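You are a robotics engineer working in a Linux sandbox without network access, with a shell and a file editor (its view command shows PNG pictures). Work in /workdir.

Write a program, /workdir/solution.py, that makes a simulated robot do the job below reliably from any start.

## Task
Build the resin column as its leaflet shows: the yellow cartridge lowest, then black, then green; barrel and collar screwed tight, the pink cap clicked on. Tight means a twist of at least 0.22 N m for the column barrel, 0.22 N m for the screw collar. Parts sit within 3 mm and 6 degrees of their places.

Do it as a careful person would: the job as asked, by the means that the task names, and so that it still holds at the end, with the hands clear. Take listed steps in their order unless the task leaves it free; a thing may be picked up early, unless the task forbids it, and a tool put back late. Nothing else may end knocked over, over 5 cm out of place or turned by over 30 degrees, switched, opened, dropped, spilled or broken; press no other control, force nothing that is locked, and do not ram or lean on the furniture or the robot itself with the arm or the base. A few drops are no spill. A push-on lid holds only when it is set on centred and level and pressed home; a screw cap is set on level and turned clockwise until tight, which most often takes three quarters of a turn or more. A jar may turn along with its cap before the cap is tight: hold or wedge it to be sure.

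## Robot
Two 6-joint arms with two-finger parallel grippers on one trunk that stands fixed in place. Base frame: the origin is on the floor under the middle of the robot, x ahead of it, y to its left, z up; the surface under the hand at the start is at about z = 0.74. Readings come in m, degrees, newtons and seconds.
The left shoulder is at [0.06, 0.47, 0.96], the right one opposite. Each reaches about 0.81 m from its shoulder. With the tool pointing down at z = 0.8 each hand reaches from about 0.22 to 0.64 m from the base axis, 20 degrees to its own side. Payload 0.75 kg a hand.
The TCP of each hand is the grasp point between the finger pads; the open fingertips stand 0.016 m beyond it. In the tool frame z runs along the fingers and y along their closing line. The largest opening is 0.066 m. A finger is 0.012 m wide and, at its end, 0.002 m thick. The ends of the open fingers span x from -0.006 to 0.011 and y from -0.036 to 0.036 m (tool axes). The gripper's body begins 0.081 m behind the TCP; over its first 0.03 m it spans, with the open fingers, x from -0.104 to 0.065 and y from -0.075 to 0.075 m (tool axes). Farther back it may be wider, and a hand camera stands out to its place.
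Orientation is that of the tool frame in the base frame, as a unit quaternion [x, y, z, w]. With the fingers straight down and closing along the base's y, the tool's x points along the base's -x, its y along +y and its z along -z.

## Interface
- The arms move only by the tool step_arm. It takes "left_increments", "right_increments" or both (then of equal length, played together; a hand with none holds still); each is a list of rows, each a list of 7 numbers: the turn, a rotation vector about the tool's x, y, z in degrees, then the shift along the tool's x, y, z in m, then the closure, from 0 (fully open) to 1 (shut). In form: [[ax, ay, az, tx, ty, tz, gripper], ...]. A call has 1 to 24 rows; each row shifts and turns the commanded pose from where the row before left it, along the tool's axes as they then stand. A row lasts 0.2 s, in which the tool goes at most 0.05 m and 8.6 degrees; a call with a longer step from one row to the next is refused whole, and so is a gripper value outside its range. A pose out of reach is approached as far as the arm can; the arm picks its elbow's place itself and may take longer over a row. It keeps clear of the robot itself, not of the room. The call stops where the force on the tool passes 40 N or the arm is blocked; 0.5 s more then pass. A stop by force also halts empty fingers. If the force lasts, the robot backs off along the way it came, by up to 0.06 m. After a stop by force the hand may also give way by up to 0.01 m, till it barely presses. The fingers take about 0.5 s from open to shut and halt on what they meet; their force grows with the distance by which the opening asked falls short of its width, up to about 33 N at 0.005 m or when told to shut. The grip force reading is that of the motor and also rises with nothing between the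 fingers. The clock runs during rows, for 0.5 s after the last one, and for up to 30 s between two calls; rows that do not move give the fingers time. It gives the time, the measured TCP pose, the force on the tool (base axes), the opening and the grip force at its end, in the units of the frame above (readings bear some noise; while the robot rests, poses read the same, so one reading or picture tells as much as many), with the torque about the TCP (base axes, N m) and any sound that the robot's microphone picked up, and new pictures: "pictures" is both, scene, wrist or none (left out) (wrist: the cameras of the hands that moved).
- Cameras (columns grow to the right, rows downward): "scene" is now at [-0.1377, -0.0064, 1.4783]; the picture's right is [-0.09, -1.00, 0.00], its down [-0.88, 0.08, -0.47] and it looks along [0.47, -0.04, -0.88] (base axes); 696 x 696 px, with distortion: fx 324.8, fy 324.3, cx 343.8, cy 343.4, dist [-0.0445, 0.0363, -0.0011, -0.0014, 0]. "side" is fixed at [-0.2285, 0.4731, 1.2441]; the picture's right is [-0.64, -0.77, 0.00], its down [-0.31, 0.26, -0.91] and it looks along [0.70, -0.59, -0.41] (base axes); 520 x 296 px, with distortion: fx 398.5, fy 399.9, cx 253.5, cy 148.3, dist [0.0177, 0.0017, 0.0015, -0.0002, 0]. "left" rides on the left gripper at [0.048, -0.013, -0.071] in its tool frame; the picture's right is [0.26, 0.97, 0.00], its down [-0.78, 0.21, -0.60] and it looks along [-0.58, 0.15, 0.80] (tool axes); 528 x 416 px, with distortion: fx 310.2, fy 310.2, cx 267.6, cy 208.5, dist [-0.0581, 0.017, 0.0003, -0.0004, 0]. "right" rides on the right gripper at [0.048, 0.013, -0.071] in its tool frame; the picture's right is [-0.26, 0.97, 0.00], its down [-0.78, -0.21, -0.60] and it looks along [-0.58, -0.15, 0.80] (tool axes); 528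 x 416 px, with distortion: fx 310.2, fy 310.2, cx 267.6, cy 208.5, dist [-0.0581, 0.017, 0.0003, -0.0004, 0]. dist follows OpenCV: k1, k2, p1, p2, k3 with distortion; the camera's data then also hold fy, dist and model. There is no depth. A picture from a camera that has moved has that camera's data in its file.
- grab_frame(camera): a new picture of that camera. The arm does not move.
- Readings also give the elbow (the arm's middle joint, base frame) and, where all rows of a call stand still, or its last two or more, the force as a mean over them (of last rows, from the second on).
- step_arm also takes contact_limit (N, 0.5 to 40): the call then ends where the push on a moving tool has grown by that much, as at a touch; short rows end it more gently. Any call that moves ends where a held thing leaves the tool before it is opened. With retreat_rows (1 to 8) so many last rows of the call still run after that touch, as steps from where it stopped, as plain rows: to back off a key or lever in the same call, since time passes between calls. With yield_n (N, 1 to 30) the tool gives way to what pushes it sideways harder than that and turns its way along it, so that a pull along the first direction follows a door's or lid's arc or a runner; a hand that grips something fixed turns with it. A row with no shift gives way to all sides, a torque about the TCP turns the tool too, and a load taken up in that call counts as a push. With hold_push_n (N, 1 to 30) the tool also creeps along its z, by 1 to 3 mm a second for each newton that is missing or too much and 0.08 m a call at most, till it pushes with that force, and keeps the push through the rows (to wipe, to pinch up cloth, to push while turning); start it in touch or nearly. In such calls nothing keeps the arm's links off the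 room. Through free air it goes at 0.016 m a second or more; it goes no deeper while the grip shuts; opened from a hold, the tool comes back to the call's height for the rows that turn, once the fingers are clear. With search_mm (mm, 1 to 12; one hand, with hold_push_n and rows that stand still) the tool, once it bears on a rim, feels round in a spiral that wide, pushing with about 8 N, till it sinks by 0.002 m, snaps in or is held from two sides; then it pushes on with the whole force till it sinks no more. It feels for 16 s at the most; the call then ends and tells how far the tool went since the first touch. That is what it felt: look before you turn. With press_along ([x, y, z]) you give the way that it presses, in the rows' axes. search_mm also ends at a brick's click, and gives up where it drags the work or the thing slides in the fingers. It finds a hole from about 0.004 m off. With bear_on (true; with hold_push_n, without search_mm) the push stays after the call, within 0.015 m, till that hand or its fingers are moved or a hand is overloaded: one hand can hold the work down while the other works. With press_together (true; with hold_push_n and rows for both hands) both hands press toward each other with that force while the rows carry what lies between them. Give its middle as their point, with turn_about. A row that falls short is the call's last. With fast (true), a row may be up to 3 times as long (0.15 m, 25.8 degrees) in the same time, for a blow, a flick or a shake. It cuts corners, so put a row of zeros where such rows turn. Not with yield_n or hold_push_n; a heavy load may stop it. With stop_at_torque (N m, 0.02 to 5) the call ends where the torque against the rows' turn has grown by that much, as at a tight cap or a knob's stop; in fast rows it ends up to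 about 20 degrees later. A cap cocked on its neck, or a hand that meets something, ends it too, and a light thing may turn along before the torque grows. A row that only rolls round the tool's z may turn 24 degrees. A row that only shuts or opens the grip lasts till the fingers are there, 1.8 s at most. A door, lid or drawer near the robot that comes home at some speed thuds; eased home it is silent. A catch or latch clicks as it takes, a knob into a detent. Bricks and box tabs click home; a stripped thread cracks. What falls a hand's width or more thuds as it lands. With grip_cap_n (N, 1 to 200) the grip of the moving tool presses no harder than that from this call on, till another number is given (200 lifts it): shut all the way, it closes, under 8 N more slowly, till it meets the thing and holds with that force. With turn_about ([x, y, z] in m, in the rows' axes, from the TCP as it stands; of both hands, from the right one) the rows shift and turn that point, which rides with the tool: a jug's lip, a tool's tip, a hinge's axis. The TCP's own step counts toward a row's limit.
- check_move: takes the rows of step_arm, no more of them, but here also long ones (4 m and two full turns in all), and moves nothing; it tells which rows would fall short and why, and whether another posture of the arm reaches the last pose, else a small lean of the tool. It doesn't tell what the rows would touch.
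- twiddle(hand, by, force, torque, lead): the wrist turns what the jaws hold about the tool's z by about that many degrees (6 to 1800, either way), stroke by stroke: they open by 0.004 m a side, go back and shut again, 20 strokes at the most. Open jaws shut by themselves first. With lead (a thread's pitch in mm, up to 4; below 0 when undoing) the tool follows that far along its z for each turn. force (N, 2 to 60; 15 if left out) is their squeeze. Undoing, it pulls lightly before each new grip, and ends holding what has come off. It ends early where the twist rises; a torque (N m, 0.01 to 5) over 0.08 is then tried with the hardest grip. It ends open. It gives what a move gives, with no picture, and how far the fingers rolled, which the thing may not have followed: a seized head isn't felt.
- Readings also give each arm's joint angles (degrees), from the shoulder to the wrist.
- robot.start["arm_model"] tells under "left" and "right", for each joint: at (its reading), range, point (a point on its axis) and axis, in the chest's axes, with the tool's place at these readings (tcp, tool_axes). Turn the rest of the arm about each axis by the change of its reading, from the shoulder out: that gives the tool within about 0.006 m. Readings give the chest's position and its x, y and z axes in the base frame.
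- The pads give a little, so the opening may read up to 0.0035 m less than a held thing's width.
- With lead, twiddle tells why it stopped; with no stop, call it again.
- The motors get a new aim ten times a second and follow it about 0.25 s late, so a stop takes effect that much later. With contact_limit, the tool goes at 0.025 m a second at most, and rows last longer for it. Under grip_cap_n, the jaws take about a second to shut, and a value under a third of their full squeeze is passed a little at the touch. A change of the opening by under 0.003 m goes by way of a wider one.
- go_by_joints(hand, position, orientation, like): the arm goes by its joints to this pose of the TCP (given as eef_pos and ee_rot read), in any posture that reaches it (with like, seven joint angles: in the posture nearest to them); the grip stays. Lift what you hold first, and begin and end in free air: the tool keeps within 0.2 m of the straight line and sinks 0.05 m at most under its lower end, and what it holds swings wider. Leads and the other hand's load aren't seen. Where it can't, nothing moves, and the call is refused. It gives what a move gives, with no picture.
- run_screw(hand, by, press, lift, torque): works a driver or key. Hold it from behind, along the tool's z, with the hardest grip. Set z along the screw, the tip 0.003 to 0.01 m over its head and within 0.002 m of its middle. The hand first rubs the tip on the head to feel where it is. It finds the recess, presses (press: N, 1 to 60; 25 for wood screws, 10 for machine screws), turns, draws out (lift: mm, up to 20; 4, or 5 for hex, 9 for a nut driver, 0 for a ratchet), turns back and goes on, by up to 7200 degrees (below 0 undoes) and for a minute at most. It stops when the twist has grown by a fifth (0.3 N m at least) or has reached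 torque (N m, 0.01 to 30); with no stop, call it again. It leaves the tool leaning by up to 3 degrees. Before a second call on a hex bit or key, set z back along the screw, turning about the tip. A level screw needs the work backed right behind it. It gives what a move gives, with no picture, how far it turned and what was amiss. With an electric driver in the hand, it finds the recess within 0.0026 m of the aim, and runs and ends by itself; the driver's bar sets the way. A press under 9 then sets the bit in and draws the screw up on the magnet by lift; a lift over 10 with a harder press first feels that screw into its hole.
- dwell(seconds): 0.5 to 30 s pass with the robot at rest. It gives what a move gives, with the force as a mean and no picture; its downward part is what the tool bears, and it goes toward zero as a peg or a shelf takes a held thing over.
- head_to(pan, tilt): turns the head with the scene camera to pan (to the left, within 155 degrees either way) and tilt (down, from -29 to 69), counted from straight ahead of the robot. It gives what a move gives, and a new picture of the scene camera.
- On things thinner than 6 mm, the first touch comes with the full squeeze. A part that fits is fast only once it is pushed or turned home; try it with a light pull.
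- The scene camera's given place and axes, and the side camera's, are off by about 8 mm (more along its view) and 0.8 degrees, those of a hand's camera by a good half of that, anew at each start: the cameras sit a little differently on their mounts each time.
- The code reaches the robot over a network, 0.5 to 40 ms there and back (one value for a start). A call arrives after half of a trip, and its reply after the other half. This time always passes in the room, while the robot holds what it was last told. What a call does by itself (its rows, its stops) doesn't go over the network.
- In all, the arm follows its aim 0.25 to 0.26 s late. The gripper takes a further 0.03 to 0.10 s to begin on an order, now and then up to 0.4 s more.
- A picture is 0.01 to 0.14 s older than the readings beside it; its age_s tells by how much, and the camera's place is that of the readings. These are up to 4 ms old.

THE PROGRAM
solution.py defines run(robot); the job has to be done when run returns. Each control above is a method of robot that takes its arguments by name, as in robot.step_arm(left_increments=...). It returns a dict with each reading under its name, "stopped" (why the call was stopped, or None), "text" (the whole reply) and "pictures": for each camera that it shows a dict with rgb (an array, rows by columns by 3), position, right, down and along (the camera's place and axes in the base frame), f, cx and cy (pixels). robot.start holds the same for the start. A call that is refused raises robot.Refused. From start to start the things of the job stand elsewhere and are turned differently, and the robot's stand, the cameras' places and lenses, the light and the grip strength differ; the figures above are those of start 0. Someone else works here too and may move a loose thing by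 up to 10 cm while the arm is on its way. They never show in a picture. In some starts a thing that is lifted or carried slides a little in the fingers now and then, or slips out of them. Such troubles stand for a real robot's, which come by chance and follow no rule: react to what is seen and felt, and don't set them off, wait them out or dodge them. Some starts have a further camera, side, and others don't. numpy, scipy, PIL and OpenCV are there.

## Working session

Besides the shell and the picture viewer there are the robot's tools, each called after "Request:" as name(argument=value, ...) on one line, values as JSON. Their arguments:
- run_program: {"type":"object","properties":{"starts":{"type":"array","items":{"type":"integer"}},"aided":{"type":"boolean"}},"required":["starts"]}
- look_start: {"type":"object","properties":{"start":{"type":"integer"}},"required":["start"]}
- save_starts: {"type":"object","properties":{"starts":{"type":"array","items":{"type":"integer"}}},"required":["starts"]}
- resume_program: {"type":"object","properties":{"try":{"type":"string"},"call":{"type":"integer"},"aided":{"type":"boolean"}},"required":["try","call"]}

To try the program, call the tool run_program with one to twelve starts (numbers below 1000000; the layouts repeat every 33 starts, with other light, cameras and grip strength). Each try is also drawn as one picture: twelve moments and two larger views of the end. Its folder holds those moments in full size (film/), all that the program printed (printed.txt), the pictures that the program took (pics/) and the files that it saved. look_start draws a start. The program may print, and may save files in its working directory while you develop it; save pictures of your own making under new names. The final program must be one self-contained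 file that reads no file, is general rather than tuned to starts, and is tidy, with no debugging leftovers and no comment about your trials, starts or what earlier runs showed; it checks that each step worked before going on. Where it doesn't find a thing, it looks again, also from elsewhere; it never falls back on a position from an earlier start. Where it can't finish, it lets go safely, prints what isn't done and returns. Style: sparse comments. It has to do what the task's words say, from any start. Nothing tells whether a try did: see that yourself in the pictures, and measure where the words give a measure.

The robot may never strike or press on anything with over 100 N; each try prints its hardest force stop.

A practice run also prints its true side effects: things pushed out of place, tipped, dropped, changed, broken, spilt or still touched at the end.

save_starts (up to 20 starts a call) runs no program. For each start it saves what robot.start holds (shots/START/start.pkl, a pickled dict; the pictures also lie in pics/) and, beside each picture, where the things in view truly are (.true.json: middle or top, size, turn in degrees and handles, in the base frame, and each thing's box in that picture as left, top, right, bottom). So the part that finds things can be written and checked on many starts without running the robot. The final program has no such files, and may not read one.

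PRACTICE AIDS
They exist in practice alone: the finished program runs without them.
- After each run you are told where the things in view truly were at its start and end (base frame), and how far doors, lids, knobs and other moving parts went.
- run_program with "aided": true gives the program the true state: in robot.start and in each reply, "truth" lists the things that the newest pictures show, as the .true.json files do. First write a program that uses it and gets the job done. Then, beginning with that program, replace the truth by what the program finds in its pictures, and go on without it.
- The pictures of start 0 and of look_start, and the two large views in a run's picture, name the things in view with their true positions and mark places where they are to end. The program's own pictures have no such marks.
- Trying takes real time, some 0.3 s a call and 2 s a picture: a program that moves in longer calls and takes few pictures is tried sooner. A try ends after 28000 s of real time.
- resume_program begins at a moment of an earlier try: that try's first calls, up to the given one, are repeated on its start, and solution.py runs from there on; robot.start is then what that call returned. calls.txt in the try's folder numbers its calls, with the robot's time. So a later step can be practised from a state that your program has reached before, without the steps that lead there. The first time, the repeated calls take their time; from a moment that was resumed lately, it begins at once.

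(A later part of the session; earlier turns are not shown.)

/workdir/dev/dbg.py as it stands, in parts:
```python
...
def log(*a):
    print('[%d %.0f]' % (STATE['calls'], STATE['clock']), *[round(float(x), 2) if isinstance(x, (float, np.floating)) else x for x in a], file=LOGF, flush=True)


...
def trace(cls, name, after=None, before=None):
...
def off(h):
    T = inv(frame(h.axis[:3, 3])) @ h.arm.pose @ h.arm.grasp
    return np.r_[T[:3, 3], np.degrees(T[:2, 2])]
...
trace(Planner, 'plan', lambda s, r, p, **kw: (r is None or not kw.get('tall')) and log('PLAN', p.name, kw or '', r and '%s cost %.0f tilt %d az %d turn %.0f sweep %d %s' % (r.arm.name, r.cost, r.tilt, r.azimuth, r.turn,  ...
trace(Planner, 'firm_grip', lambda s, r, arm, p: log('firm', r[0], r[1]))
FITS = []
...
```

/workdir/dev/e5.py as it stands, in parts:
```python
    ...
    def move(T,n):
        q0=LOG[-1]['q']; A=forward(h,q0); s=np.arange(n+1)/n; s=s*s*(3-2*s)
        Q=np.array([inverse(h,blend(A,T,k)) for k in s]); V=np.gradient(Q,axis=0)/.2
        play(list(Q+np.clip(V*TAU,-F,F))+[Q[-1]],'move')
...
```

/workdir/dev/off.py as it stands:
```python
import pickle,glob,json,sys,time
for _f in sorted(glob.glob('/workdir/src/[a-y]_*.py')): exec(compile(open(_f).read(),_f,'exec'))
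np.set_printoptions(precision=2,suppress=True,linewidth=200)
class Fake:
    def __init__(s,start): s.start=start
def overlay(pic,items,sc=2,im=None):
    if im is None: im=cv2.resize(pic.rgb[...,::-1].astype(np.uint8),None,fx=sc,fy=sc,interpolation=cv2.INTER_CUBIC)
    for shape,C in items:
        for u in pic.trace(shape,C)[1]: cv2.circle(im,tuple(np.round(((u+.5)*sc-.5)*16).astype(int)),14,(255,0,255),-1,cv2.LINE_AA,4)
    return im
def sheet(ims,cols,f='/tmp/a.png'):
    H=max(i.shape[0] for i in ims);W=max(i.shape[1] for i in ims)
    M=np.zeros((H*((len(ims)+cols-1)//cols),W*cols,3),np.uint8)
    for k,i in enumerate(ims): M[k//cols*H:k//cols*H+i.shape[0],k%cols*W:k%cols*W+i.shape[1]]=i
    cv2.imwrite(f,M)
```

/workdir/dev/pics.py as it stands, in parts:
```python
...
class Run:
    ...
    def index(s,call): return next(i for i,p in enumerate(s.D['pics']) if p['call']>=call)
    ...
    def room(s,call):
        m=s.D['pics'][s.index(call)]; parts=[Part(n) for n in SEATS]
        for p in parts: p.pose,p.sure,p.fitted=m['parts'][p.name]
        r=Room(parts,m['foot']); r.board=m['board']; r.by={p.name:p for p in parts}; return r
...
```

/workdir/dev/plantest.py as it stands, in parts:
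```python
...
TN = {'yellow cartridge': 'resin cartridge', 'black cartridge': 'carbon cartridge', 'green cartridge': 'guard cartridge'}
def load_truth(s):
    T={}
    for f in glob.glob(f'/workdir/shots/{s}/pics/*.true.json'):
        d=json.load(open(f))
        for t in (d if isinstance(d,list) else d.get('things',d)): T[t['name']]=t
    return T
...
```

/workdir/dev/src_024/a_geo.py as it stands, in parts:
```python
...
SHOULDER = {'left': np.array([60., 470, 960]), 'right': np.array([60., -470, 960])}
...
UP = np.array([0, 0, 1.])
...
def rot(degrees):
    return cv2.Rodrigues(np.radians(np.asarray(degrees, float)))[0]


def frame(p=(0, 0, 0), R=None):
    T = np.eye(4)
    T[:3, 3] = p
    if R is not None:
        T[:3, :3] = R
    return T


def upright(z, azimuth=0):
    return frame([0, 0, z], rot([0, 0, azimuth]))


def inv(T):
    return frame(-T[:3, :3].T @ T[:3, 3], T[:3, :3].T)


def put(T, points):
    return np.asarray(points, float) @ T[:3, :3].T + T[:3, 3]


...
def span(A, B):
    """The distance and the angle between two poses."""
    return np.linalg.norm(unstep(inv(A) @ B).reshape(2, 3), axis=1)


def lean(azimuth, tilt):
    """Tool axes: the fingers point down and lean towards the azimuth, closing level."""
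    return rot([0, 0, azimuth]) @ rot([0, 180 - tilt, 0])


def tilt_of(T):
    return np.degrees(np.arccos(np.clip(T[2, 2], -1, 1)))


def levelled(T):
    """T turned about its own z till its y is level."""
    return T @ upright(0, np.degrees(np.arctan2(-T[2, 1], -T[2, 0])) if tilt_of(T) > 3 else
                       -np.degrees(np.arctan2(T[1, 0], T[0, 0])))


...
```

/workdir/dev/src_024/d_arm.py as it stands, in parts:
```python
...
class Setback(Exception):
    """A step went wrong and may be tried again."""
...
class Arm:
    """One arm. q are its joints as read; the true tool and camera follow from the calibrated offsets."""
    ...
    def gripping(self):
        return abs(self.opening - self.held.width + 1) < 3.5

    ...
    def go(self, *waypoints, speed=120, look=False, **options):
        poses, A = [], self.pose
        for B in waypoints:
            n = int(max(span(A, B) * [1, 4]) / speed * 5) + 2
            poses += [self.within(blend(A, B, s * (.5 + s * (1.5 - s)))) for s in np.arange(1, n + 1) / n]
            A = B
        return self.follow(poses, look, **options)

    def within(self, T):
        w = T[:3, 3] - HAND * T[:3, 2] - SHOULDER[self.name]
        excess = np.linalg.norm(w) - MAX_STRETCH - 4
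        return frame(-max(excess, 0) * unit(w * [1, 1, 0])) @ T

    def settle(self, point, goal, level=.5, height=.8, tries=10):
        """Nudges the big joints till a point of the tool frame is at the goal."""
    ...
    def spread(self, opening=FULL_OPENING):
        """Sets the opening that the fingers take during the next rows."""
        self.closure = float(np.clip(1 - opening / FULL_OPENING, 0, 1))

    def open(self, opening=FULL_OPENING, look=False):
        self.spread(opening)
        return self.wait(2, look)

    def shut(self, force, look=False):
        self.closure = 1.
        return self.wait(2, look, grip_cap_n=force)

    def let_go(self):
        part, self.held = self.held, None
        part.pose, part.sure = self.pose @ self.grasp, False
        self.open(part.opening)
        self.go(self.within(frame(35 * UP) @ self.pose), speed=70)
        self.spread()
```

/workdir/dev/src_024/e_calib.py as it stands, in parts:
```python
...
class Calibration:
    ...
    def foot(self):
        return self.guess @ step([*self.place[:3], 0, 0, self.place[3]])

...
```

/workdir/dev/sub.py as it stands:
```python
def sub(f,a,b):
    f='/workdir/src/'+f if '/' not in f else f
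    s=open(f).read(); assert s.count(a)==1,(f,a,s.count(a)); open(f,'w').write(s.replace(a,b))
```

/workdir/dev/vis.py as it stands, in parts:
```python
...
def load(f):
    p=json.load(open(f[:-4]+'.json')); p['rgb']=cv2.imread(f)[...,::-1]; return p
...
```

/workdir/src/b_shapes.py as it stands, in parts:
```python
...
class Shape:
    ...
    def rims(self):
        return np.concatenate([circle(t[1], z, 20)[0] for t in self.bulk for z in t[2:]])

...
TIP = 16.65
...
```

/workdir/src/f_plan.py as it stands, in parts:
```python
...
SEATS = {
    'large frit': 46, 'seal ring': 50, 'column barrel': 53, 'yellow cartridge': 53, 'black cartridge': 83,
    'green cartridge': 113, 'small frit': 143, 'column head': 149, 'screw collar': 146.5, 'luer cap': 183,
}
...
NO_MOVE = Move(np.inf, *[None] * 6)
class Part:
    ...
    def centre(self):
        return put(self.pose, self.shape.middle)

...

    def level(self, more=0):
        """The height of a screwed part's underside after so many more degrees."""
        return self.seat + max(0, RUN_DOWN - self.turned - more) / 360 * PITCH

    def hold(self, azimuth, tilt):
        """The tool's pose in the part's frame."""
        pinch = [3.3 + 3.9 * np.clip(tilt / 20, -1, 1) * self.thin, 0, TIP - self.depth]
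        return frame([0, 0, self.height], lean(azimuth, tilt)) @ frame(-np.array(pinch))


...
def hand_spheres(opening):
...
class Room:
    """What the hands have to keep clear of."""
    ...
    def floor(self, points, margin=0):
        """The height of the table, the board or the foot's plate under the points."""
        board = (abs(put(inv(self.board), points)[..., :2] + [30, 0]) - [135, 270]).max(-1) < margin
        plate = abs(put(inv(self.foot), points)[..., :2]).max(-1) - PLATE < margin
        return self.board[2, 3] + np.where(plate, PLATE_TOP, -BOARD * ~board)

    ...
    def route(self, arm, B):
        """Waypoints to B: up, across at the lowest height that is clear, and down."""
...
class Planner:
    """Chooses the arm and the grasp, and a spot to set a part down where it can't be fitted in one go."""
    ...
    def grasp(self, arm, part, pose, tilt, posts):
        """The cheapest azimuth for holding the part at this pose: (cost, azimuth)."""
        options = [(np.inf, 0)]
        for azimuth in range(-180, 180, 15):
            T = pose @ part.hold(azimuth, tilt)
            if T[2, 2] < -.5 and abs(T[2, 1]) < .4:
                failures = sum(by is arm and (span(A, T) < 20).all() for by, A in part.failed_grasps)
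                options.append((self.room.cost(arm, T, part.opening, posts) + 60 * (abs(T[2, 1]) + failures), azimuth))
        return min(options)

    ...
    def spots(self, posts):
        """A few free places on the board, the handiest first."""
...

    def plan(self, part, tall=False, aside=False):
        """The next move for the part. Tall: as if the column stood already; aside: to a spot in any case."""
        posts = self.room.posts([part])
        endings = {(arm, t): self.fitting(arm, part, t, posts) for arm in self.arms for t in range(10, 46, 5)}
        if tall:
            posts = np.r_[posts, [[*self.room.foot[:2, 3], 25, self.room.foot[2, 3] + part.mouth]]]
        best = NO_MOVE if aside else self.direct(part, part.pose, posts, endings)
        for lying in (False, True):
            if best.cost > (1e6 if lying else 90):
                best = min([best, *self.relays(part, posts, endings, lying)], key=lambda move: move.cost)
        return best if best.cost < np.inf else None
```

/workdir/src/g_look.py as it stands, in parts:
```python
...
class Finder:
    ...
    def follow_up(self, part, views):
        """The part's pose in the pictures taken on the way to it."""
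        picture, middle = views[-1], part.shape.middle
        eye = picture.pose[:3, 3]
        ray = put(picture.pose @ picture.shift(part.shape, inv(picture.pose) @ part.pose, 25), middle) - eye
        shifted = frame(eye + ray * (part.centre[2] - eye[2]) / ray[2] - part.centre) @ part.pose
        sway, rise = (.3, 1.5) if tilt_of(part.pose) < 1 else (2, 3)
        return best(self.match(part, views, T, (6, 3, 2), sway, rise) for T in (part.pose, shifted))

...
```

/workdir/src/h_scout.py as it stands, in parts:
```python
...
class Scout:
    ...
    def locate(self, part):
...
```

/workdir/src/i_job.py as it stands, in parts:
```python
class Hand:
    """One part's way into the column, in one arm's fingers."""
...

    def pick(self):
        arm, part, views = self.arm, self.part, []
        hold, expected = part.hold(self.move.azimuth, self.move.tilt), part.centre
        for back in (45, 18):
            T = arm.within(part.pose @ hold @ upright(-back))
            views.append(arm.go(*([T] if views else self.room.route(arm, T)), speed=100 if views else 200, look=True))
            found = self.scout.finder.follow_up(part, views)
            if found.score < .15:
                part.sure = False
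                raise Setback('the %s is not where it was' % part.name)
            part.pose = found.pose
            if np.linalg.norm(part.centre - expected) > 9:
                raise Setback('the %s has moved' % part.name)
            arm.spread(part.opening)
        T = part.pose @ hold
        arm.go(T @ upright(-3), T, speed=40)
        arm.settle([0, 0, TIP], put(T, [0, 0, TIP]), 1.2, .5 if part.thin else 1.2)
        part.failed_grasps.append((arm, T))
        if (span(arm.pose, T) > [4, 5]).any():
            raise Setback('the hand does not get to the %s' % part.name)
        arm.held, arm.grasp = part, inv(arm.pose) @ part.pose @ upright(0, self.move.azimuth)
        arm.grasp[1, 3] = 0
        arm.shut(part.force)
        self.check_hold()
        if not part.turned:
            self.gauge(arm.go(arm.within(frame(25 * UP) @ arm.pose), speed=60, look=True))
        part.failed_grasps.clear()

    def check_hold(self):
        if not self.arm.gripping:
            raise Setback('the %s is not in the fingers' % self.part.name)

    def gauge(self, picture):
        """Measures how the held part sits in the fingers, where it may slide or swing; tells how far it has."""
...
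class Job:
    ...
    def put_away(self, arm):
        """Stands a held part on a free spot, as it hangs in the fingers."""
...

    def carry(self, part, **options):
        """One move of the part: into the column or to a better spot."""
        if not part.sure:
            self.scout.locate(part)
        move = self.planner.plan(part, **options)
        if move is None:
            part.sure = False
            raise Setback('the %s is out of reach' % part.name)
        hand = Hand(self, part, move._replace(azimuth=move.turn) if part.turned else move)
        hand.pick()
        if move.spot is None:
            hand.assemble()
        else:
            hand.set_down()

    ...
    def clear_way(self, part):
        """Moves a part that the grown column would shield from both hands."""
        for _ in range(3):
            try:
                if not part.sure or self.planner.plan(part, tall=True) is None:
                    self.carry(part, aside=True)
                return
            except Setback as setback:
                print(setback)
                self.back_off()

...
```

```bash
cd /workdir; cut -c1-200 runs/026_start35/log.txt; ls runs/026_start35/pics | head -30
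```

```text
[2 736] PLAN luer cap  left cost 10 tilt 15 az -45 turn -36 sweep 0 none
[3 740] seen luer cap 0.56 [465.3   3.4 755.9] tilt 0.1 [1.68 3.63 0.52] T[460, -2, 756] t0 z[748, 764] y-56.0 @3
[4 742] seen luer cap 0.52 [464.5   4.1 758. ] tilt 0.1 [-0.87  0.64  2.12] T[460, -2, 756] t0 z[748, 764] y-56.0 @4
[5 744] settle True [-1.11  0.3   0.52]
[6 746] shut 15 [ 0.8  -0.07 -0.1 ] open 11.8
[7 748] gauge [ 0.43 -0.04 -0.5  -0.15 -0.12 -0.  ] 0.59/0.67 z 21.4 open 11.8 T[459, -1, 776] t0 z[768, 784] y-56.0 @7
[8 752] gauge [ 0.47 -0.17 -0.23 -0.36 -0.47 -0.  ] 0.65/0.66 z 204.8 open 11.8 T[466, 169, 961] t0 z[953, 969] y-47.0 @8
[9 754] gauge [ 0.21  0.04 -0.23 -0.2  -0.08 -0.  ] 0.62/0.64 z 194.1 open 11.8 T[464, 170, 950] t1 z[942, 958] y-47.0 @9
[9 754] align [-0.26  0.04  0.26] 0.66
[10 755] settle True [0.65 0.08 0.31]
[11 756] gauge [ 0.24  0.07 -0.23 -0.   -0.06  0.  ] 0.62/0.63 z 192.7 open 11.8 T[465, 169, 949] t1 z[941, 957] y-47.0 @11
[11 756] hover 192.5 [  0.89  -0.01 192.68  -0.24   0.11]
[12 758] gauge [ 0.11  0.04 -0.17  0.02  0.08 -0.  ] 0.60/0.60 z 187.4 open 11.8 T[464, 169, 944] t1 z[936, 952] y-47.0 @12
[12 758] entered 191 [  0.36  -0.4  187.42   0.14  -0.07]
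[13 759] sunk 184.7 [  0.34  -0.66 185.63  -0.04   0.11] F[4.5, -3.5, 0.0] M[0.01, 0.02, -0.02] roll 0.02 open 11.8
[14 760]   strain [  0.43  -0.46 183.74  -0.04   0.12] gave -0.11 F[5.3, -4.7, 2.8] M[0.13, 0.04, -0.01] roll 0.03 open 11.8
[15 762] shut 33 [-0.31  0.29 -0.  ] open 11.6
[16 763]   strain [  0.33  -0.26 183.34  -0.04   0.12] gave -0.01 F[3.3, -2.6, 6.7] M[0.07, 0.09, 0.01] roll -0.01 open 11.6
[17 764]    REPLY heard: snap
[17 764]   strain [  0.57  -0.62 182.45  -0.11   0.28] gave -0.12 F[3.1, -1.6, 9.8] M[0.07, -0.06, 0.01] roll 0.01 open 11.6
[18 765]   strain [  0.56  -0.87 182.55  -0.07   0.39] gave -0.01 F[2.0, -0.7, -1.9] M[0.01, -0.04, 0.01] roll -0.00 open 11.6
[18 765] result None True
[18 765] let go luer cap
[21 770] column [-0.06 -0.09  0.03  0.04 -0.02 -0.3 ] [466.65 174.72 747.39] T[464, 169, 777] t0 z[748, 807] y-98.0 @21
[21 770] inspect luer cap [ -0.   -0.5 182.8] tilt 1.6 183:0.58 183:0.55 191:0.13 191:0.13 T[464, 169, 939] t0 z[931, 947] y-47.0 @21
[21 770] place luer cap [466.7 174.7 938.4] tilt 0.0 T[464, 169, 939] t0 z[931, 947] y-47.0 @21
[22 773] END 
   large frit T[464, 169, 796] t0 z[794, 798] y-100.0 @22 
   seal ring T[464, 169, 800] t0 z[798, 801] y-87.0 @22 
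   column barrel T[464, 169, 854] t0 z[801, 907] y147.0 @22 
   yellow cartridge T[464, 170, 816] t0 z[801, 831] y-117.0 @22 
   black cartridge T[464, 169, 846] t0 z[831, 861] y138.0 @22 
   green cartridge T[464, 168, 876] t0 z[861, 891] y-120.0 @22 
   small frit T[464, 168, 893] t0 z[891, 895] y-34.0 @22 
   column head T[464, 169, 918] t0 z[897, 939] y-143.0 @22 
   screw collar T[464, 169, 905] t0 z[895, 915] y127.0 @22 
   luer cap T[464, 169, 939] t0 z[931, 947] y-47.0 @22
354_left.json
354_left.png
357_left.json
357_left.png
358_left.json
358_left.png
361_left.json
361_left.png
362_left.json
362_left.png
364_left.json
364_left.png
366_left.json
366_left.png
367_left.json
367_left.png
376_left.json
376_left.png
```

View /workdir/runs/026_start35/film.png

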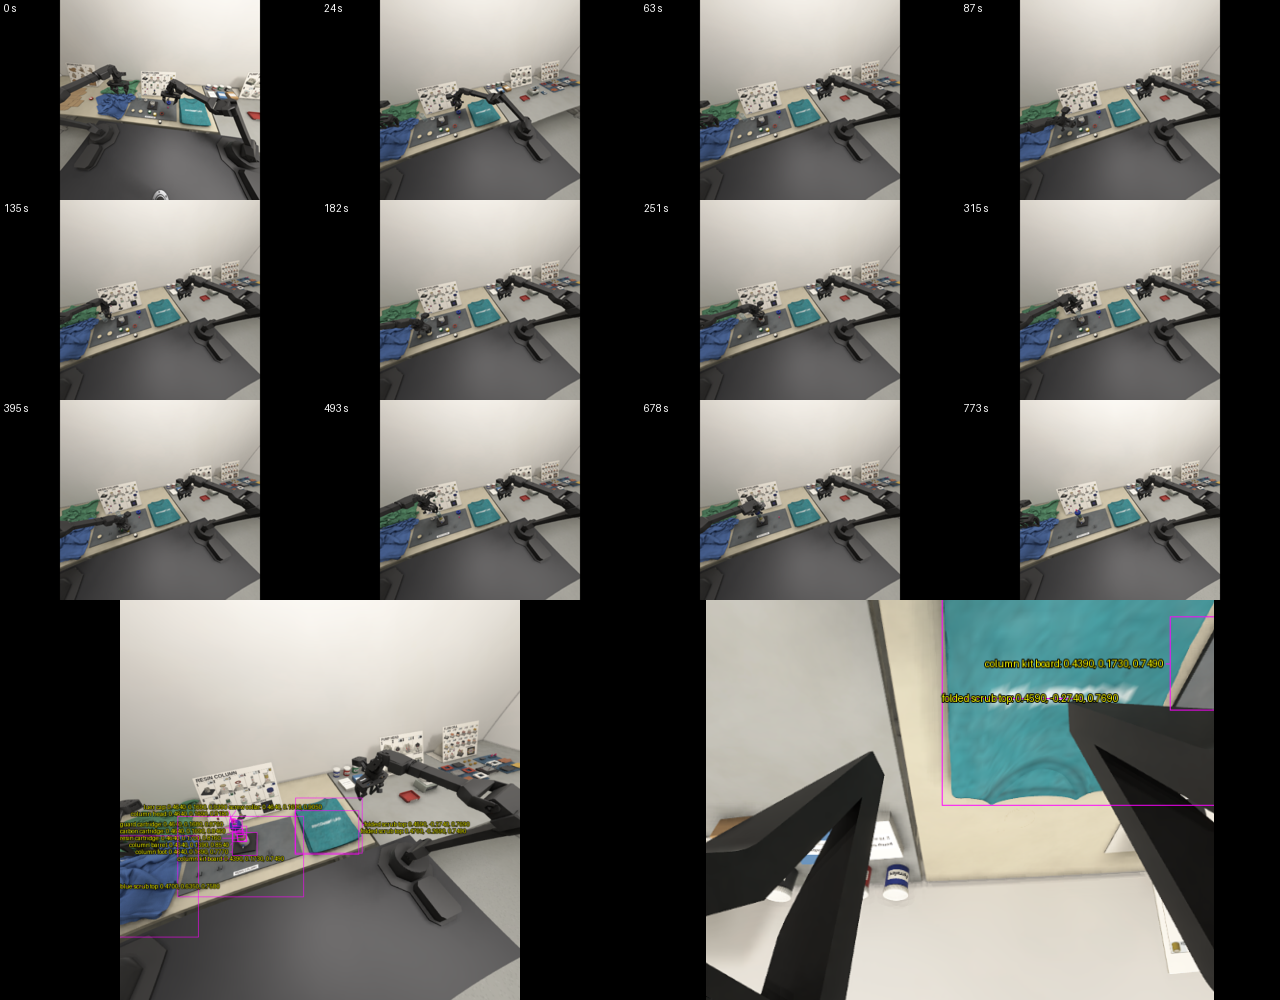

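```bash
cd /workdir; python - <<'E'
exec(open('/workdir/dev/sub.py').read())
sub('g_look.py',"sway, rise = (.3, 1.5) if tilt_of(part.pose) < 1 else (2, 3)","sway, rise = (.3, 1.5) if tilt_of(part.pose) < 1 else (2, 3)\n        rise *= min(1, part.shape.radius / 20)")
E
cat dev/plantest.py; ls shots | wc -l
```

```text
exec(open('/workdir/dev/off.py').read())
TN = {'yellow cartridge': 'resin cartridge', 'black cartridge': 'carbon cartridge', 'green cartridge': 'guard cartridge'}
def load_truth(s):
    T={}
    for f in glob.glob(f'/workdir/shots/{s}/pics/*.true.json'):
        d=json.load(open(f))
        for t in (d if isinstance(d,list) else d.get('things',d)): T[t['name']]=t
    return T
if __name__=='__main__':
  for s in map(int,sys.argv[1:]):
    T=load_truth(s); st=pickle.load(open(f'/workdir/shots/{s}/start.pkl','rb'))
    arms=[Arm(Fake(st),n) for n in SHOULDER]; parts=[Part(n) for n in SEATS]
    c=np.array(T['column foot']['centre'])*1000; room=Room(parts,frame([c[0],c[1],748])); pl=Planner(arms,room)
    for p in parts:
        t=T[TN.get(p.name,p.name)]; c=np.array(t['centre'])*1000
        R=rot([0,0,180])@rot([0,t['tilt'],0]) if t['tilt']<80 else rot([0,0,t['yaw']])@rot([0,90,0])
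        p.pose=levelled(frame(c,R)@upright(-p.shape.height/2))
    out=[]; t0=time.time()
    for p in parts:
        for k in range(4):
            m=pl.plan(p)
            if m.cost==np.inf: out.append(p.name[:3]+':NONE'); break
            out.append('%s:%s%d/%.0f%s'%(p.name.split()[-1 if 'col' in p.name[:3] else 0][:3],m.arm.name[0],m.tilt,m.cost,'' if m.spot is None else '>>')+('s%d'%m.sweep if m.sweep else ''))
            if m.spot is None: break
            p.pose=m.spot
        p.pose=room.foot@upright(p.seat)
    print(s,' '.join(out),'%.0fs'%(time.time()-t0),flush=True)
33
```

```bash
cd /workdir; python - <<'E'
s=open('dev/plantest.py').read()
s=s.replace("if m.cost==np.inf:","if m is None:").replace("    out=[]; t0","    room.rails=np.array([[*p.centre[:2],25] for p in parts if p.thin])\n    out=[]; t0")
s=s.replace("""    for p in parts:
        for k in range(4):""","""    for i,p in enumerate(parts):
        if i==2:
            for l in parts[3:]:
                if pl.plan(l,tall=True) is None:
                    m=pl.plan(l,aside=True); out.append('ASIDE-'+l.name[:3]+(':NONE' if m is None else ''))
                    if m: l.pose=m.spot
        for k in range(4):""").replace("p.pose=room.foot@upright(p.seat)","p.pose=room.foot@upright(p.seat); p.fitted=True")
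open('dev/plantest.py','w').write(s)
E
(python dev/plantest.py $(seq 0 16) > /tmp/p1.txt 2>&1 &); timeout 570 python dev/plantest.py $(seq 17 32) > /tmp/p2.txt 2>&1; sleep 5; cat /tmp/p1.txt /tmp/p2.txt
```

```text
0 lar:r20/21 sea:r10/23 bar:l30/88s80 yel:r30/17 bla:l30/24 gre:r25/12 sma:l30/41 hea:r20/11 scr:r30/75s100 lue:r20/22 3s
1 lar:l15/27 sea:l25/23 bar:l25/65s100 yel:l20/7 bla:l20/20 gre:r30/24 sma:l20/36 hea:l20/18 scr:r30/99s80 lue:r30/26 5s
2 lar:l10/29 sea:l10/20 bar:l10/47s110 yel:l10/4 bla:l10/3 gre:l10/8 sma:l10/32 hea:l10/4 scr:l30/61s110 lue:l15/10 2s
3 lar:l10/21 sea:l10/20 bar:l20/52s110 yel:l10/12 bla:l15/8 gre:l30/9 sma:l10/32 hea:l15/5 scr:l20/69s100 lue:l15/17 2s
4 lar:r20/21 sea:r10/23 bar:l30/88s80 yel:r20/18 bla:l45/84 gre:r20/7 sma:l30/41 hea:r20/8 scr:r30/79s100 lue:r20/27 3s
5 lar:l10/26 sea:l10/19 bar:l10/47s110 yel:l10/4 bla:l10/6 gre:l15/5 sma:l10/31 hea:l10/3 scr:l25/58s110 lue:l15/29 3s
6 lar:l25/35 sea:l30/29 bar:l30/92s80 yel:l30/23 bla:l30/25 gre:r35/33 sma:l30/41 hea:l30/20 scr:r40/133s60 lue:l35/39 5s
7 lar:l10/24 sea:l10/19 bar:l15/52s100 yel:l30/9 bla:l10/14 gre:l10/6 sma:l10/30 hea:l15/18 scr:l25/80s110 lue:l25/22 3s
8 lar:l10/22 sea:l10/19 bar:l15/53s100 yel:l15/16 bla:l15/7 gre:l30/9 sma:l10/30 hea:l10/7 scr:r10/102>> scr:l15/56s100 lue:l15/13 5s
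9 lar:l10/26 sea:l10/19 bar:l10/47s110 yel:l10/3 bla:l10/16 gre:l10/8 sma:l10/31 hea:l10/4 scr:l20/56s110 lue:l30/24 2s
10 lar:l10/27 sea:l10/19 ASIDE-lue:NONE bar:l10/48s110 yel:l15/6 bla:l10/4 gre:l30/39 sma:l10/31 hea:l10/8 scr:r15/98>> scr:l10/51s110 lue:NONE 6s
11 lar:l25/35 sea:l30/26 ASIDE-lue:NONE bar:l30/90s80 yel:l30/18 bla:l30/16 gre:r35/43 sma:l30/41 hea:r35/37 scr:r40/134s60 lue:NONE 6s
12 lar:l10/26 sea:l10/19 bar:l10/48s110 yel:l40/55 bla:l30/28 gre:l10/7 sma:l10/31 hea:l30/24 scr:l10/57s110 lue:l20/16 2s
13 lar:l10/22 sea:l10/19 bar:l20/52s110 yel:l10/8 bla:l30/20 gre:r35/42 sma:l10/30 hea:l15/5 scr:r10/102>> scr:l15/57s100 lue:r-90/90>> lue:r-45/84>> lue:l25/15 7s
14 lar:r20/21 sea:r10/23 bar:r25/63s100 yel:r20/20 bla:l30/16 gre:r20/15 sma:l30/41 hea:l30/21 scr:r25/71s100 lue:r20/23 2s
15 lar:l25/34 sea:l30/25 bar:l30/90s80 yel:l30/22 bla:l30/23 gre:r35/43 sma:l30/41 hea:l30/12 scr:r40/134s60 lue:l30/29 4s
17 lar:l10/29 sea:l10/20 bar:l10/48s110 yel:l10/5 bla:l50/99>> bla:l10/4 gre:l10/11 sma:l10/32 hea:l10/3 scr:l10/51s110 lue:l20/27 3s
18 lar:l10/21 sea:l10/20 bar:l20/53s110 yel:l15/5 bla:l15/16 gre:l15/11 sma:l10/32 hea:l20/21 scr:r10/104>> scr:l25/57s110 lue:l30/34 4s
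19 lar:r20/21 sea:r10/23 bar:l30/94s80 yel:r20/20 bla:l30/19 gre:r20/11 sma:l30/41 hea:r20/17 scr:r30/73s100 lue:r20/17 4s
20 lar:l25/34 sea:r10/23 ASIDE-lue:NONE bar:r25/57s100 yel:r20/9 bla:l30/19 gre:r20/15 sma:l30/41 hea:r30/17 scr:r30/78s100 lue:NONE 4s
21 lar:r30/25 sea:r20/34 bar:l20/128>> bar:r30/81s80 yel:r30/21 bla:r30/21 gre:r30/20 sma:l35/63 hea:r40/43 scr:r30/92s80 lue:r30/31 3s
22 lar:l10/24 sea:l10/22 bar:l20/52s110 yel:l15/5 bla:l15/11 gre:r-90/69>> gre:r45/60 sma:l10/29 hea:l10/11 scr:r10/102>> scr:l15/57s100 lue:l15/19 7s
23 lar:l10/21 sea:l10/20 bar:l40/96s110 yel:l15/5 bla:l45/74 gre:l15/6 sma:l10/32 hea:l30/24 scr:l30/75s110 lue:l25/15 3s
24 lar:r20/21 sea:r10/23 bar:l30/94s80 yel:r20/18 bla:l30/17 gre:r20/10 sma:l30/41 hea:l30/21 scr:r30/76s100 lue:r20/21 4s
25 lar:l15/27 sea:l20/22 bar:l30/65s100 yel:r45/66 bla:l20/20 gre:l20/8 sma:l20/35 hea:l20/21 scr:l30/79s100 lue:r45/81 2s
26 lar:l30/48 sea:l35/49 bar:l40/126s60 yel:r40/70 bla:l40/45 gre:r45/66 sma:l35/64 hea:l40/48 scr:r45/182s40 lue:l40/56 2s
27 lar:l25/34 sea:r10/23 bar:r25/58s100 yel:r20/19 bla:r20/16 gre:r20/22 sma:l30/41 hea:r30/19 scr:r30/74s100 lue:r20/19 3s
28 lar:l25/34 sea:l30/25 ASIDE-lue:NONE bar:l30/84s80 yel:l30/22 bla:l30/16 gre:l30/19 sma:l30/41 hea:l40/46 scr:r40/133s60 lue:NONE 5s
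29 lar:l10/21 sea:l10/20 bar:l15/59s100 yel:l35/24 bla:l10/13 gre:l15/5 sma:l10/32 hea:l15/6 scr:r25/107>> scr:l30/61s110 lue:l35/43 3s
30 lar:l10/29 sea:l10/20 bar:l10/48s110 yel:l10/11 bla:l10/3 gre:l-90/70>> gre:l45/69 sma:l10/32 hea:l20/19 scr:l25/61s110 lue:l10/16 4s
31 lar:r30/28 sea:r20/34 bar:r30/79s80 yel:r30/19 bla:r30/22 gre:r30/10 sma:l35/63 hea:r30/19 scr:l40/137s60 lue:r30/31 3s
32 lar:r25/30 sea:r20/34 bar:l40/126s60 yel:r30/20 bla:l35/45 gre:r30/24 sma:l35/63 hea:r30/18 scr:r30/95s80 lue:r30/29 4s
```

```bash
cd /workdir; cat /tmp/p1.txt | tail -1; cat > /tmp/v.py <<'E'
exec(open('/workdir/dev/off.py').read())
for name in ('luer cap','black cartridge','column head','screw collar','column barrel'):
    p=Part(name); b=hand_spheres(p.opening)
    for lying in (0,1):
        pose=np.eye(4) if not lying else levelled(frame([0,0,p.shape.radius],rot([0,90,0])))
        out=[]
        for t in (range(30,61,5)):
            for s in (1,-1):
                g=[]
                for az in (0,180):
                    T=pose@p.hold(az,s*t)
                    if T[2,2]<-.4: P=put(T,b[:,:3]); g.append((P[:,2]-b[:,3]).min())
                out.append('%d:%.1f'%(s*t,max(g)))
        print(name,'lying' if lying else 'up',*out)
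E
python /tmp/v.py
```

```text
16 lar:r20/21 sea:r10/23 bar:l30/90s80 yel:r20/7 bla:r20/14 gre:r20/18 sma:l30/41 hea:l30/18 scr:r30/79s100 lue:r20/27 4s
luer cap up 30:5.6 -30:5.5 35:5.4 -35:5.3 40:5.2 -40:5.1 45:5.0 -45:1.7 50:4.9 -50:-10.8 55:4.4 -55:-23.2 60:-4.1 -60:-35.4
luer cap lying 30:-39.0 -30:-7.7 35:-26.8 -35:0.8 40:-14.4 -40:1.3 45:-1.9 -45:1.4 50:1.5 -50:1.6 55:1.7 -55:1.8 60:1.9 -60:2.0
black cartridge up 30:17.8 -30:17.6 35:17.6 -35:17.5 40:17.4 -40:17.3 45:17.3 -45:14.0 50:17.3 -50:1.6 55:16.8 -55:-10.8 60:8.4 -60:-22.9
black cartridge lying 30:-29.9 -30:1.4 35:-17.8 -35:9.8 40:-5.4 -40:10.3 45:7.0 -45:10.3 50:10.3 -50:10.4 55:10.5 -55:10.6 60:10.6 -60:10.8
column head up 30:19.8 -30:19.6 35:19.6 -35:19.5 40:19.4 -40:19.3 45:19.3 -45:16.0 50:19.3 -50:3.6 55:18.8 -55:-8.8 60:10.4 -60:-20.9
column head lying 30:-25.9 -30:5.4 35:-13.8 -35:13.8 40:-1.4 -40:14.3 45:11.0 -45:14.3 50:14.3 -50:14.4 55:14.5 -55:14.6 60:14.6 -60:14.8
screw collar up 30:6.8 -30:6.6 35:6.6 -35:6.5 40:6.4 -40:6.3 45:6.3 -45:3.0 50:6.3 -50:-9.4 55:5.8 -55:-21.8 60:-2.6 -60:-33.9
screw collar lying 30:-20.9 -30:10.4 35:-8.8 -35:18.8 40:3.6 -40:19.3 45:16.0 -45:19.3 50:19.3 -50:19.4 55:19.5 -55:19.6 60:19.6 -60:19.8
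column barrel up 30:95.8 -30:95.6 35:95.6 -35:95.5 40:95.4 -40:95.3 45:95.3 -45:92.0 50:95.3 -50:79.6 55:94.8 -55:67.2 60:86.4 -60:55.1
column barrel lying 30:-22.9 -30:8.4 35:-10.8 -35:16.8 40:1.6 -40:17.3 45:14.0 -45:17.3 50:17.3 -50:17.4 55:17.5 -55:17.6 60:17.6 -60:17.8
```

```bash
cd /workdir; cat > /tmp/v.py <<'E'
__name__='x'
exec(open('/workdir/dev/plantest.py').read())
for s in (10,11,13,20,28):
    T=load_truth(s); st=pickle.load(open(f'/workdir/shots/{s}/start.pkl','rb'))
    t=T['luer cap']; print(s,t['centre'],t['tilt'],t['yaw'],t['foot_top_z'],'foot',T['column foot']['centre'])
    c=np.array(t['centre'])
    print('   near',[(k,v['centre'],v.get('tilt')) for k,v in T.items() if k!='luer cap' and np.linalg.norm(np.array(v['centre'][:2])-c[:2])<.07])
E
python /tmp/v.py
```

```text
10 [0.582, -0.026, 0.748] 0 55.0 [0.74, 0.756] foot [0.47, 0.12, 0.777]
   near [('guard cartridge', [0.565, 0.017, 0.763], 0)]
11 [0.343, 0.059, 0.746] 90 -38.0 [0.737, 0.756] foot [0.52, 0.02, 0.778]
   near []
13 [0.284, -0.154, 0.746] 90 -79.0 [0.738, 0.754] foot [0.47, 0.07, 0.777]
   near []
20 [0.597, -0.008, 0.746] 90 -90.0 [0.738, 0.754] foot [0.47, -0.03, 0.777]
   near []
28 [0.638, -0.151, 0.746] 90 89.0 [0.738, 0.754] foot [0.52, 0.02, 0.777]
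   near []
```

```bash
cd /workdir; python - <<'E'
exec(open('/workdir/dev/sub.py').read())
sub('f_plan.py','''    def plan(self, part, tall=False, aside=False):
        """The next move for the part. Tall: as if the column stood already; aside: to a spot in any case."""
        posts = self.room.posts([part])
''','''    def any_pinch(self, part):
        """The arm and tool pose for just getting hold of the part: across it or, if it is stubby, end to end."""
        posts, axis = self.room.posts([part]), part.pose[:3, 2]
        stubby = abs(part.shape.height - part.width) < 4
        options = []
        for arm, azimuth, tilt in product(self.arms, range(-180, 180, 10), range(-40, 51, 10)):
            R = lean(azimuth, tilt)
            askew = np.degrees(np.arcsin(min(1, abs(R[:, 1] @ axis))))
            ends = stubby and askew > 45
            askew = 90 - askew if ends else askew
            point = part.centre if stubby else put(part.pose, part.height * UP)
            point = point + part.width / 3 * UP * stubby * (ends or abs(axis[2]) > .8)
            T = frame(point, R) @ frame([-3.3 - 3 * np.clip(tilt / 20, -1, 1), 0, 1.5 - TIP])
            if askew < 22:
                options.append((self.room.cost(arm, T, part.opening - 4, posts) + 2 * askew + part.doubt(arm, T), arm, T))
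        cost, arm, T = min(options, key=lambda option: option[0])
        return (arm, T) if cost < np.inf else None

    def plan(self, part, tall=False, aside=False):
        """The next move for the part. Tall: as if it were its turn; aside: to a spot in any case."""
        parts = self.room.parts
        posts = self.room.posts(parts[:parts.index(part) + 1] if tall else [part])
''')
sub('f_plan.py','''                failures = sum(by is arm and (span(A, T) < 20).all() for by, A in part.failed_grasps)
                options.append((self.room.cost(arm, T, part.opening, posts) + 60 * (abs(T[2, 1]) + failures), azimuth))
''','''                cost = self.room.cost(arm, T, part.opening, posts) + 60 * abs(T[2, 1]) + part.doubt(arm, T)
                options.append((cost, azimuth))
''')
sub('f_plan.py','''    def level(self, more=0):''','''    def doubt(self, arm, T):
        """A cost on grasps like those that have failed."""
        return 60 * sum(by is arm and (span(A, T) < 20).all() for by, A in self.failed_grasps)

    def level(self, more=0):''')
sub('d_arm.py',"self.held.width + 1) < 3.5","self.held.width + .5) < 4")
s=open('src/i_job.py').read()
a=s.index("    def pick(self):"); b=s.index("    def check_hold(self):")
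s=s[:a]+'''    def seize(self, hold, opening):
        """Takes the part with the tool at this pose in its frame, looking at it twice on the way."""
        arm, part, views, expected = self.arm, self.part, [], self.part.centre
        for back in (45, 18):
            T = arm.within(part.pose @ hold @ upright(-back))
            views.append(arm.go(*([T] if views else self.room.route(arm, T)), speed=100 if views else 200, look=True))
            found = self.scout.finder.follow_up(part, views)
            if found.score < .15:
                part.sure = False
                raise Setback('the %s is not where it was' % part.name)
            part.pose = found.pose
            if np.linalg.norm(part.centre - expected) > 9:
                raise Setback('the %s has moved' % part.name)
            arm.spread(opening)
        T = part.pose @ hold
        part.failed_grasps.append((arm, T))
        arm.go(T @ upright(-3), T, speed=40)
        arm.settle([0, 0, TIP], put(T, [0, 0, TIP]), 1.2, .5 if part.thin else 1)
        if (span(arm.pose, T) > [4, 5]).any():
            raise Setback('the hand does not get to the %s' % part.name)
        arm.held, arm.grasp = part, inv(arm.pose) @ part.pose
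        arm.shut(part.force)
        self.check_hold()
        part.failed_grasps.clear()

    def pick(self):
        arm, part = self.arm, self.part
        self.seize(part.hold(self.move.azimuth, self.move.tilt), part.opening)
        arm.grasp = arm.grasp @ upright(0, self.move.azimuth)
        arm.grasp[1, 3] -= put(arm.grasp, part.height * UP)[1]
        if not part.turned:
            self.gauge(arm.go(arm.within(frame(25 * UP) @ arm.pose), speed=60, look=True))

'''+s[b:]
open('src/i_job.py','w').write(s)
sub('i_job.py','''        if move is None:
            part.sure = False
            raise Setback('the %s is out of reach' % part.name)
''','''        if move is None:
            return self.fetch(part)
''')
sub('i_job.py','''    def carry(self, part, **options):''','''    def fetch(self, part):
        """Gets a part out of an awkward place, or else takes away what stands next to it."""
        pinch = self.planner.any_pinch(part)
        if pinch is None:
            part.sure = False
            near = [p for p in self.parts if p.sure and not p.fitted and np.linalg.norm(p.centre - part.centre) < 110]
            for other in sorted(near, key=lambda p: np.linalg.norm(p.centre - part.centre) - p.shape.height / 2):
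                if self.planner.plan(other, aside=True):
                    return self.carry(other, aside=True)
            raise Setback('the %s is out of reach' % part.name)
        arm, T = pinch
        Hand(self, part, NO_MOVE._replace(arm=arm, turn=0)).seize(inv(part.pose) @ T, part.opening - 4)
        self.put_away(arm)
        arm.let_go()

    def carry(self, part, **options):''')
sub('i_job.py','''                if not part.sure or self.planner.plan(part, tall=True) is None:
                    self.carry(part, aside=True)
                return
''','''                if not part.sure:
                    self.scout.locate(part)
                if self.planner.plan(part, tall=True):
                    return
                self.carry(part, aside=True)
''')
sub('/workdir/dev/dbg.py',"trace(Planner, 'firm_grip'","trace(Planner, 'any_pinch', lambda s, r, p: log('PINCH', p.name, r and (r[0].name, r[1][:3, 3].round(1), r[1][:3, 2], r[1][:3, 1]), p.pose[:3, 2]))\ntrace(Planner, 'firm_grip'")
E
for s in 11 13 20 28; do grep -h "luer" data/022_start$s/log.txt | cut -c1-200 | tail -3; done; cat dev/case.py | head -30
```

```text
[35 103] close luer cap
[36 106] close luer cap
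[37 110] close luer cap
[36 107] close luer cap
[37 110] close luer cap
[38 114] close luer cap
[35 100] close luer cap
[36 104] close luer cap
[37 108] close luer cap
[39 117] close luer cap
[40 121] close luer cap
[41 124] close luer cap
exec(open('/workdir/dev/pics.py').read())
TN = {'yellow cartridge': 'resin cartridge', 'black cartridge': 'carbon cartridge', 'green cartridge': 'guard cartridge'}
CASES=(4,7,11,12,13,17,20,22,23,25,28,30)
class Case(Run):
    def __init__(s,start):
        Run.__init__(s,f'022_start{start}'); s.foot=s.D['foot']; s.truth=s.D['truth']
        c=s.truth['column foot']['centre']; s.true_foot=frame([c[0]*1000,c[1]*1000,748]); s.to=s.foot@inv(s.true_foot)
        f=glob.glob(f'{folder(s.name)}/pics/00[1-9]_scene.png')[0]
        s.scene_data=json.load(open(f[:-3]+'json')); s.scene_data['rgb']=np.array(Image.open(f).convert('RGB'))
    def views(s,tag):
        out=[]
        for l in s.log:
            if tag in l:
                p=s.pic(int(l[1:].split()[0])); p.arm.errors=s.D['errors'][p.arm.name=='right']; out.append(p)
        return out
    def pose(s,name):
        t=s.truth[TN.get(name,name)]; c=np.array(t['centre'])*1000
        R=rot([0,0,180])@rot([0,t['tilt'],0]) if t['tilt']<80 else rot([0,0,t['yaw']+90])@rot([0,90,0])
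        return s.to@frame(c,R if t['tilt']>5 else np.eye(3))@upright(-SHAPES[name].height/2)
def setup(st):
    c=Case(st); V=c.views('calib')[0::7]+c.views('survey')
    for name in SHOULDER:
        g=board_grey([p for p in V if p.arm.name==name],c.foot); setattr(c,name,g)
    return c,V
_views=Case.views
def _v(s,tag):
    out=_views(s,tag)
    for p in out: p.mount=p.arm.mount; p.arm.grey=getattr(s,p.arm.name,None)
    return out
Case.views=_v
```

```bash
cd /workdir; cat > dev/plan2.py <<'E'
exec(open('/workdir/dev/plantest.py').read().split("if __name__")[0])
def world(s,flip=0,dyaw=0):
    T=load_truth(s); st=pickle.load(open(f'/workdir/shots/{s}/start.pkl','rb'))
    arms=[Arm(Fake(st),n) for n in SHOULDER]; parts=[Part(n) for n in SEATS]
    c=np.array(T['column foot']['centre'])*1000; room=Room(parts,frame([c[0],c[1],748])); pl=Planner(arms,room)
    for p in parts:
        t=T[TN.get(p.name,p.name)]; c=np.array(t['centre'])*1000
        R=rot([0,0,180*(c[0]<450)])@rot([0,t['tilt'],0]) if t['tilt']<80 else rot([0,0,t['yaw']+90+180*flip+dyaw])@rot([0,90,0])
        P=frame(c,R)@upright(-p.shape.height/2); rims=put(P,p.shape.rims)
        p.pose=frame(max(0,(room.floor(rims,-4)-rims[:,2]).max())*UP)@levelled(P); p.sure=True
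    room.rails=np.array([[*p.centre[:2],25] for p in parts if p.thin])
    return room,pl
def fetch(room,pl,p,out):
    r=pl.any_pinch(p)
    if r is None: out.append('NOPINCH'); return False
    arm,A=r; T=p.pose; lowest=np.r_[put(T,p.shape.middle)[:2],put(T,p.shape.rims)[:,2].min()]; posts=room.posts([p])
    opts=[frame(spot,rot([0,0,t]))@frame(-lowest) for spot in pl.spots(posts) for t in range(-60,61,20)]
    cs=[room.cost(arm,frame(UP)@M@A,p.opening,posts) for M in opts]; M=opts[np.argmin(cs)]
    p.pose=levelled(M@T); out.append('fetch%s(%.0f,%.0f)'%(arm.name[0],room.cost(arm,A,p.opening-4,posts),min(cs))); return True
def solve(room,pl,p,out):
    for k in range(6):
        m=pl.plan(p)
        if m is None:
            if not fetch(room,pl,p,out): return False
            continue
        out.append('%s%d/%.0f%s'%(m.arm.name[0],m.tilt,m.cost,'' if m.spot is None else '>>'))
        if m.spot is None: return True
        p.pose=m.spot
    out.append('LOOP'); return False
def clear(room,pl,l,out):
    for _ in range(3):
        if pl.plan(l,tall=True): return
        m=pl.plan(l,aside=True); out.append('ASIDE')
        if m: l.pose=m.spot
        elif not fetch(room,pl,l,out): return
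if __name__=='__main__':
  for s in map(int,sys.argv[1:]):
    for flip,dyaw in ((0,0),(1,0),(0,45),(0,90),(1,90),(1,45))[:1 if s==10 else 6]:
        room,pl=world(s,flip,dyaw); out=[]; t0=time.time(); cap=room.parts[-1]
        for p in room.parts[:2]: p.pose=room.foot@upright(p.seat); p.fitted=True
        clear(room,pl,cap,out)
        for p in room.parts[:-1]: p.pose=room.foot@upright(p.seat); p.fitted=True
        print(s,flip,dyaw,solve(room,pl,cap,out),*out,'%.0fs'%(time.time()-t0),flush=True)
E
(python dev/plan2.py 10 11 13 > /tmp/p1.txt 2>&1 &); timeout 570 python dev/plan2.py 20 28 > /tmp/p2.txt 2>&1; sleep 15; cat /tmp/p1.txt /tmp/p2.txt
```

```text
10 0 0 True ASIDE fetchr(26,5) l20/27 1s
11 0 0 True ASIDE fetchl(2,1) r105/71>> r45/62 3s
11 1 0 True ASIDE fetchl(2,1) l45/68 1s
11 0 45 True ASIDE fetchl(7,0) r105/71>> r45/62 3s
11 0 90 True ASIDE fetchr(2,0) l45/94 1s
11 1 90 True ASIDE fetchr(2,0) l105/69>> l45/67 2s
11 1 45 True ASIDE fetchl(7,0) l45/68 1s
13 0 0 True r50/76>> l15/10 1s
13 1 0 True r-90/72>> r-45/84>> l25/15 2s
13 0 45 True r75/66>> r50/76>> l15/10 2s
13 0 90 True r90/90>> r50/76>> l15/10 2s
13 1 90 True r-90/90>> r-45/84>> l25/15 2s
13 1 45 True r-105/72>> r-40/83>> l25/15 2s
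20 0 0 False ASIDE NOPINCH NOPINCH 2s
20 1 0 False ASIDE NOPINCH NOPINCH 2s
20 0 45 True ASIDE fetchl(57,19) l90/73>> l50/89>> r20/16 3s
20 0 90 False ASIDE NOPINCH NOPINCH 2s
20 1 90 False ASIDE NOPINCH NOPINCH 2s
20 1 45 True ASIDE fetchl(57,19) l-45/105>> r20/16 2s
28 0 0 True r-60/73>> l45/67 1s
28 1 0 True r120/84>> r45/62 1s
28 0 45 True ASIDE fetchr(10,12) r-45/108>> l30/29 2s
28 0 90 True ASIDE fetchr(10,11) r-45/104>> l30/29 2s
28 1 90 True ASIDE fetchr(10,11) r-105/76>> r45/62 2s
28 1 45 True ASIDE fetchr(10,12) r105/73>> r45/62 2s
```

```bash
cd /workdir; python - <<'E'
exec(open('/workdir/dev/sub.py').read())
sub('f_plan.py',"for arm, azimuth, tilt in product(self.arms, range(-180, 180, 10), range(-40, 51, 10)):\n            R = lean(azimuth, tilt)",
 "for arm, azimuth, tilt, cant in product(self.arms, range(-180, 180, 8), range(-45, 51, 5), (-12, 0, 12)):\n            R = lean(azimuth, tilt) @ rot([cant, 0, 0])")
sub('f_plan.py',"""                options.append((self.room.cost(arm, T, part.opening - 4, posts) + 2 * askew + part.doubt(arm, T), arm, T))""",
"""                cost = self.room.cost(arm, T, part.opening - 4, posts) + 2 * askew + abs(cant) + part.doubt(arm, T)
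                options.append((cost, arm, T))""")
E
python dev/plan2.py 20 10 11
```

```text
20 0 0 False ASIDE NOPINCH NOPINCH 2s
20 1 0 False ASIDE NOPINCH NOPINCH 2s
20 0 45 True ASIDE fetchl(48,18) l90/73>> l50/89>> r20/16 3s
20 0 90 False ASIDE NOPINCH NOPINCH 2s
20 1 90 False ASIDE NOPINCH NOPINCH 2s
20 1 45 True ASIDE fetchl(48,18) l-45/105>> r20/16 3s
10 0 0 True ASIDE fetchr(10,11) l20/27 2s
11 0 0 True ASIDE fetchl(2,0) r105/71>> r45/62 3s
11 1 0 True ASIDE fetchl(2,0) l45/68 2s
11 0 45 True ASIDE fetchl(6,0) r105/71>> r45/62 3s
11 0 90 True ASIDE fetchr(1,0) l45/94 2s
11 1 90 True ASIDE fetchr(1,0) l105/69>> l45/67 3s
11 1 45 True ASIDE fetchl(6,0) l45/68 2s
```

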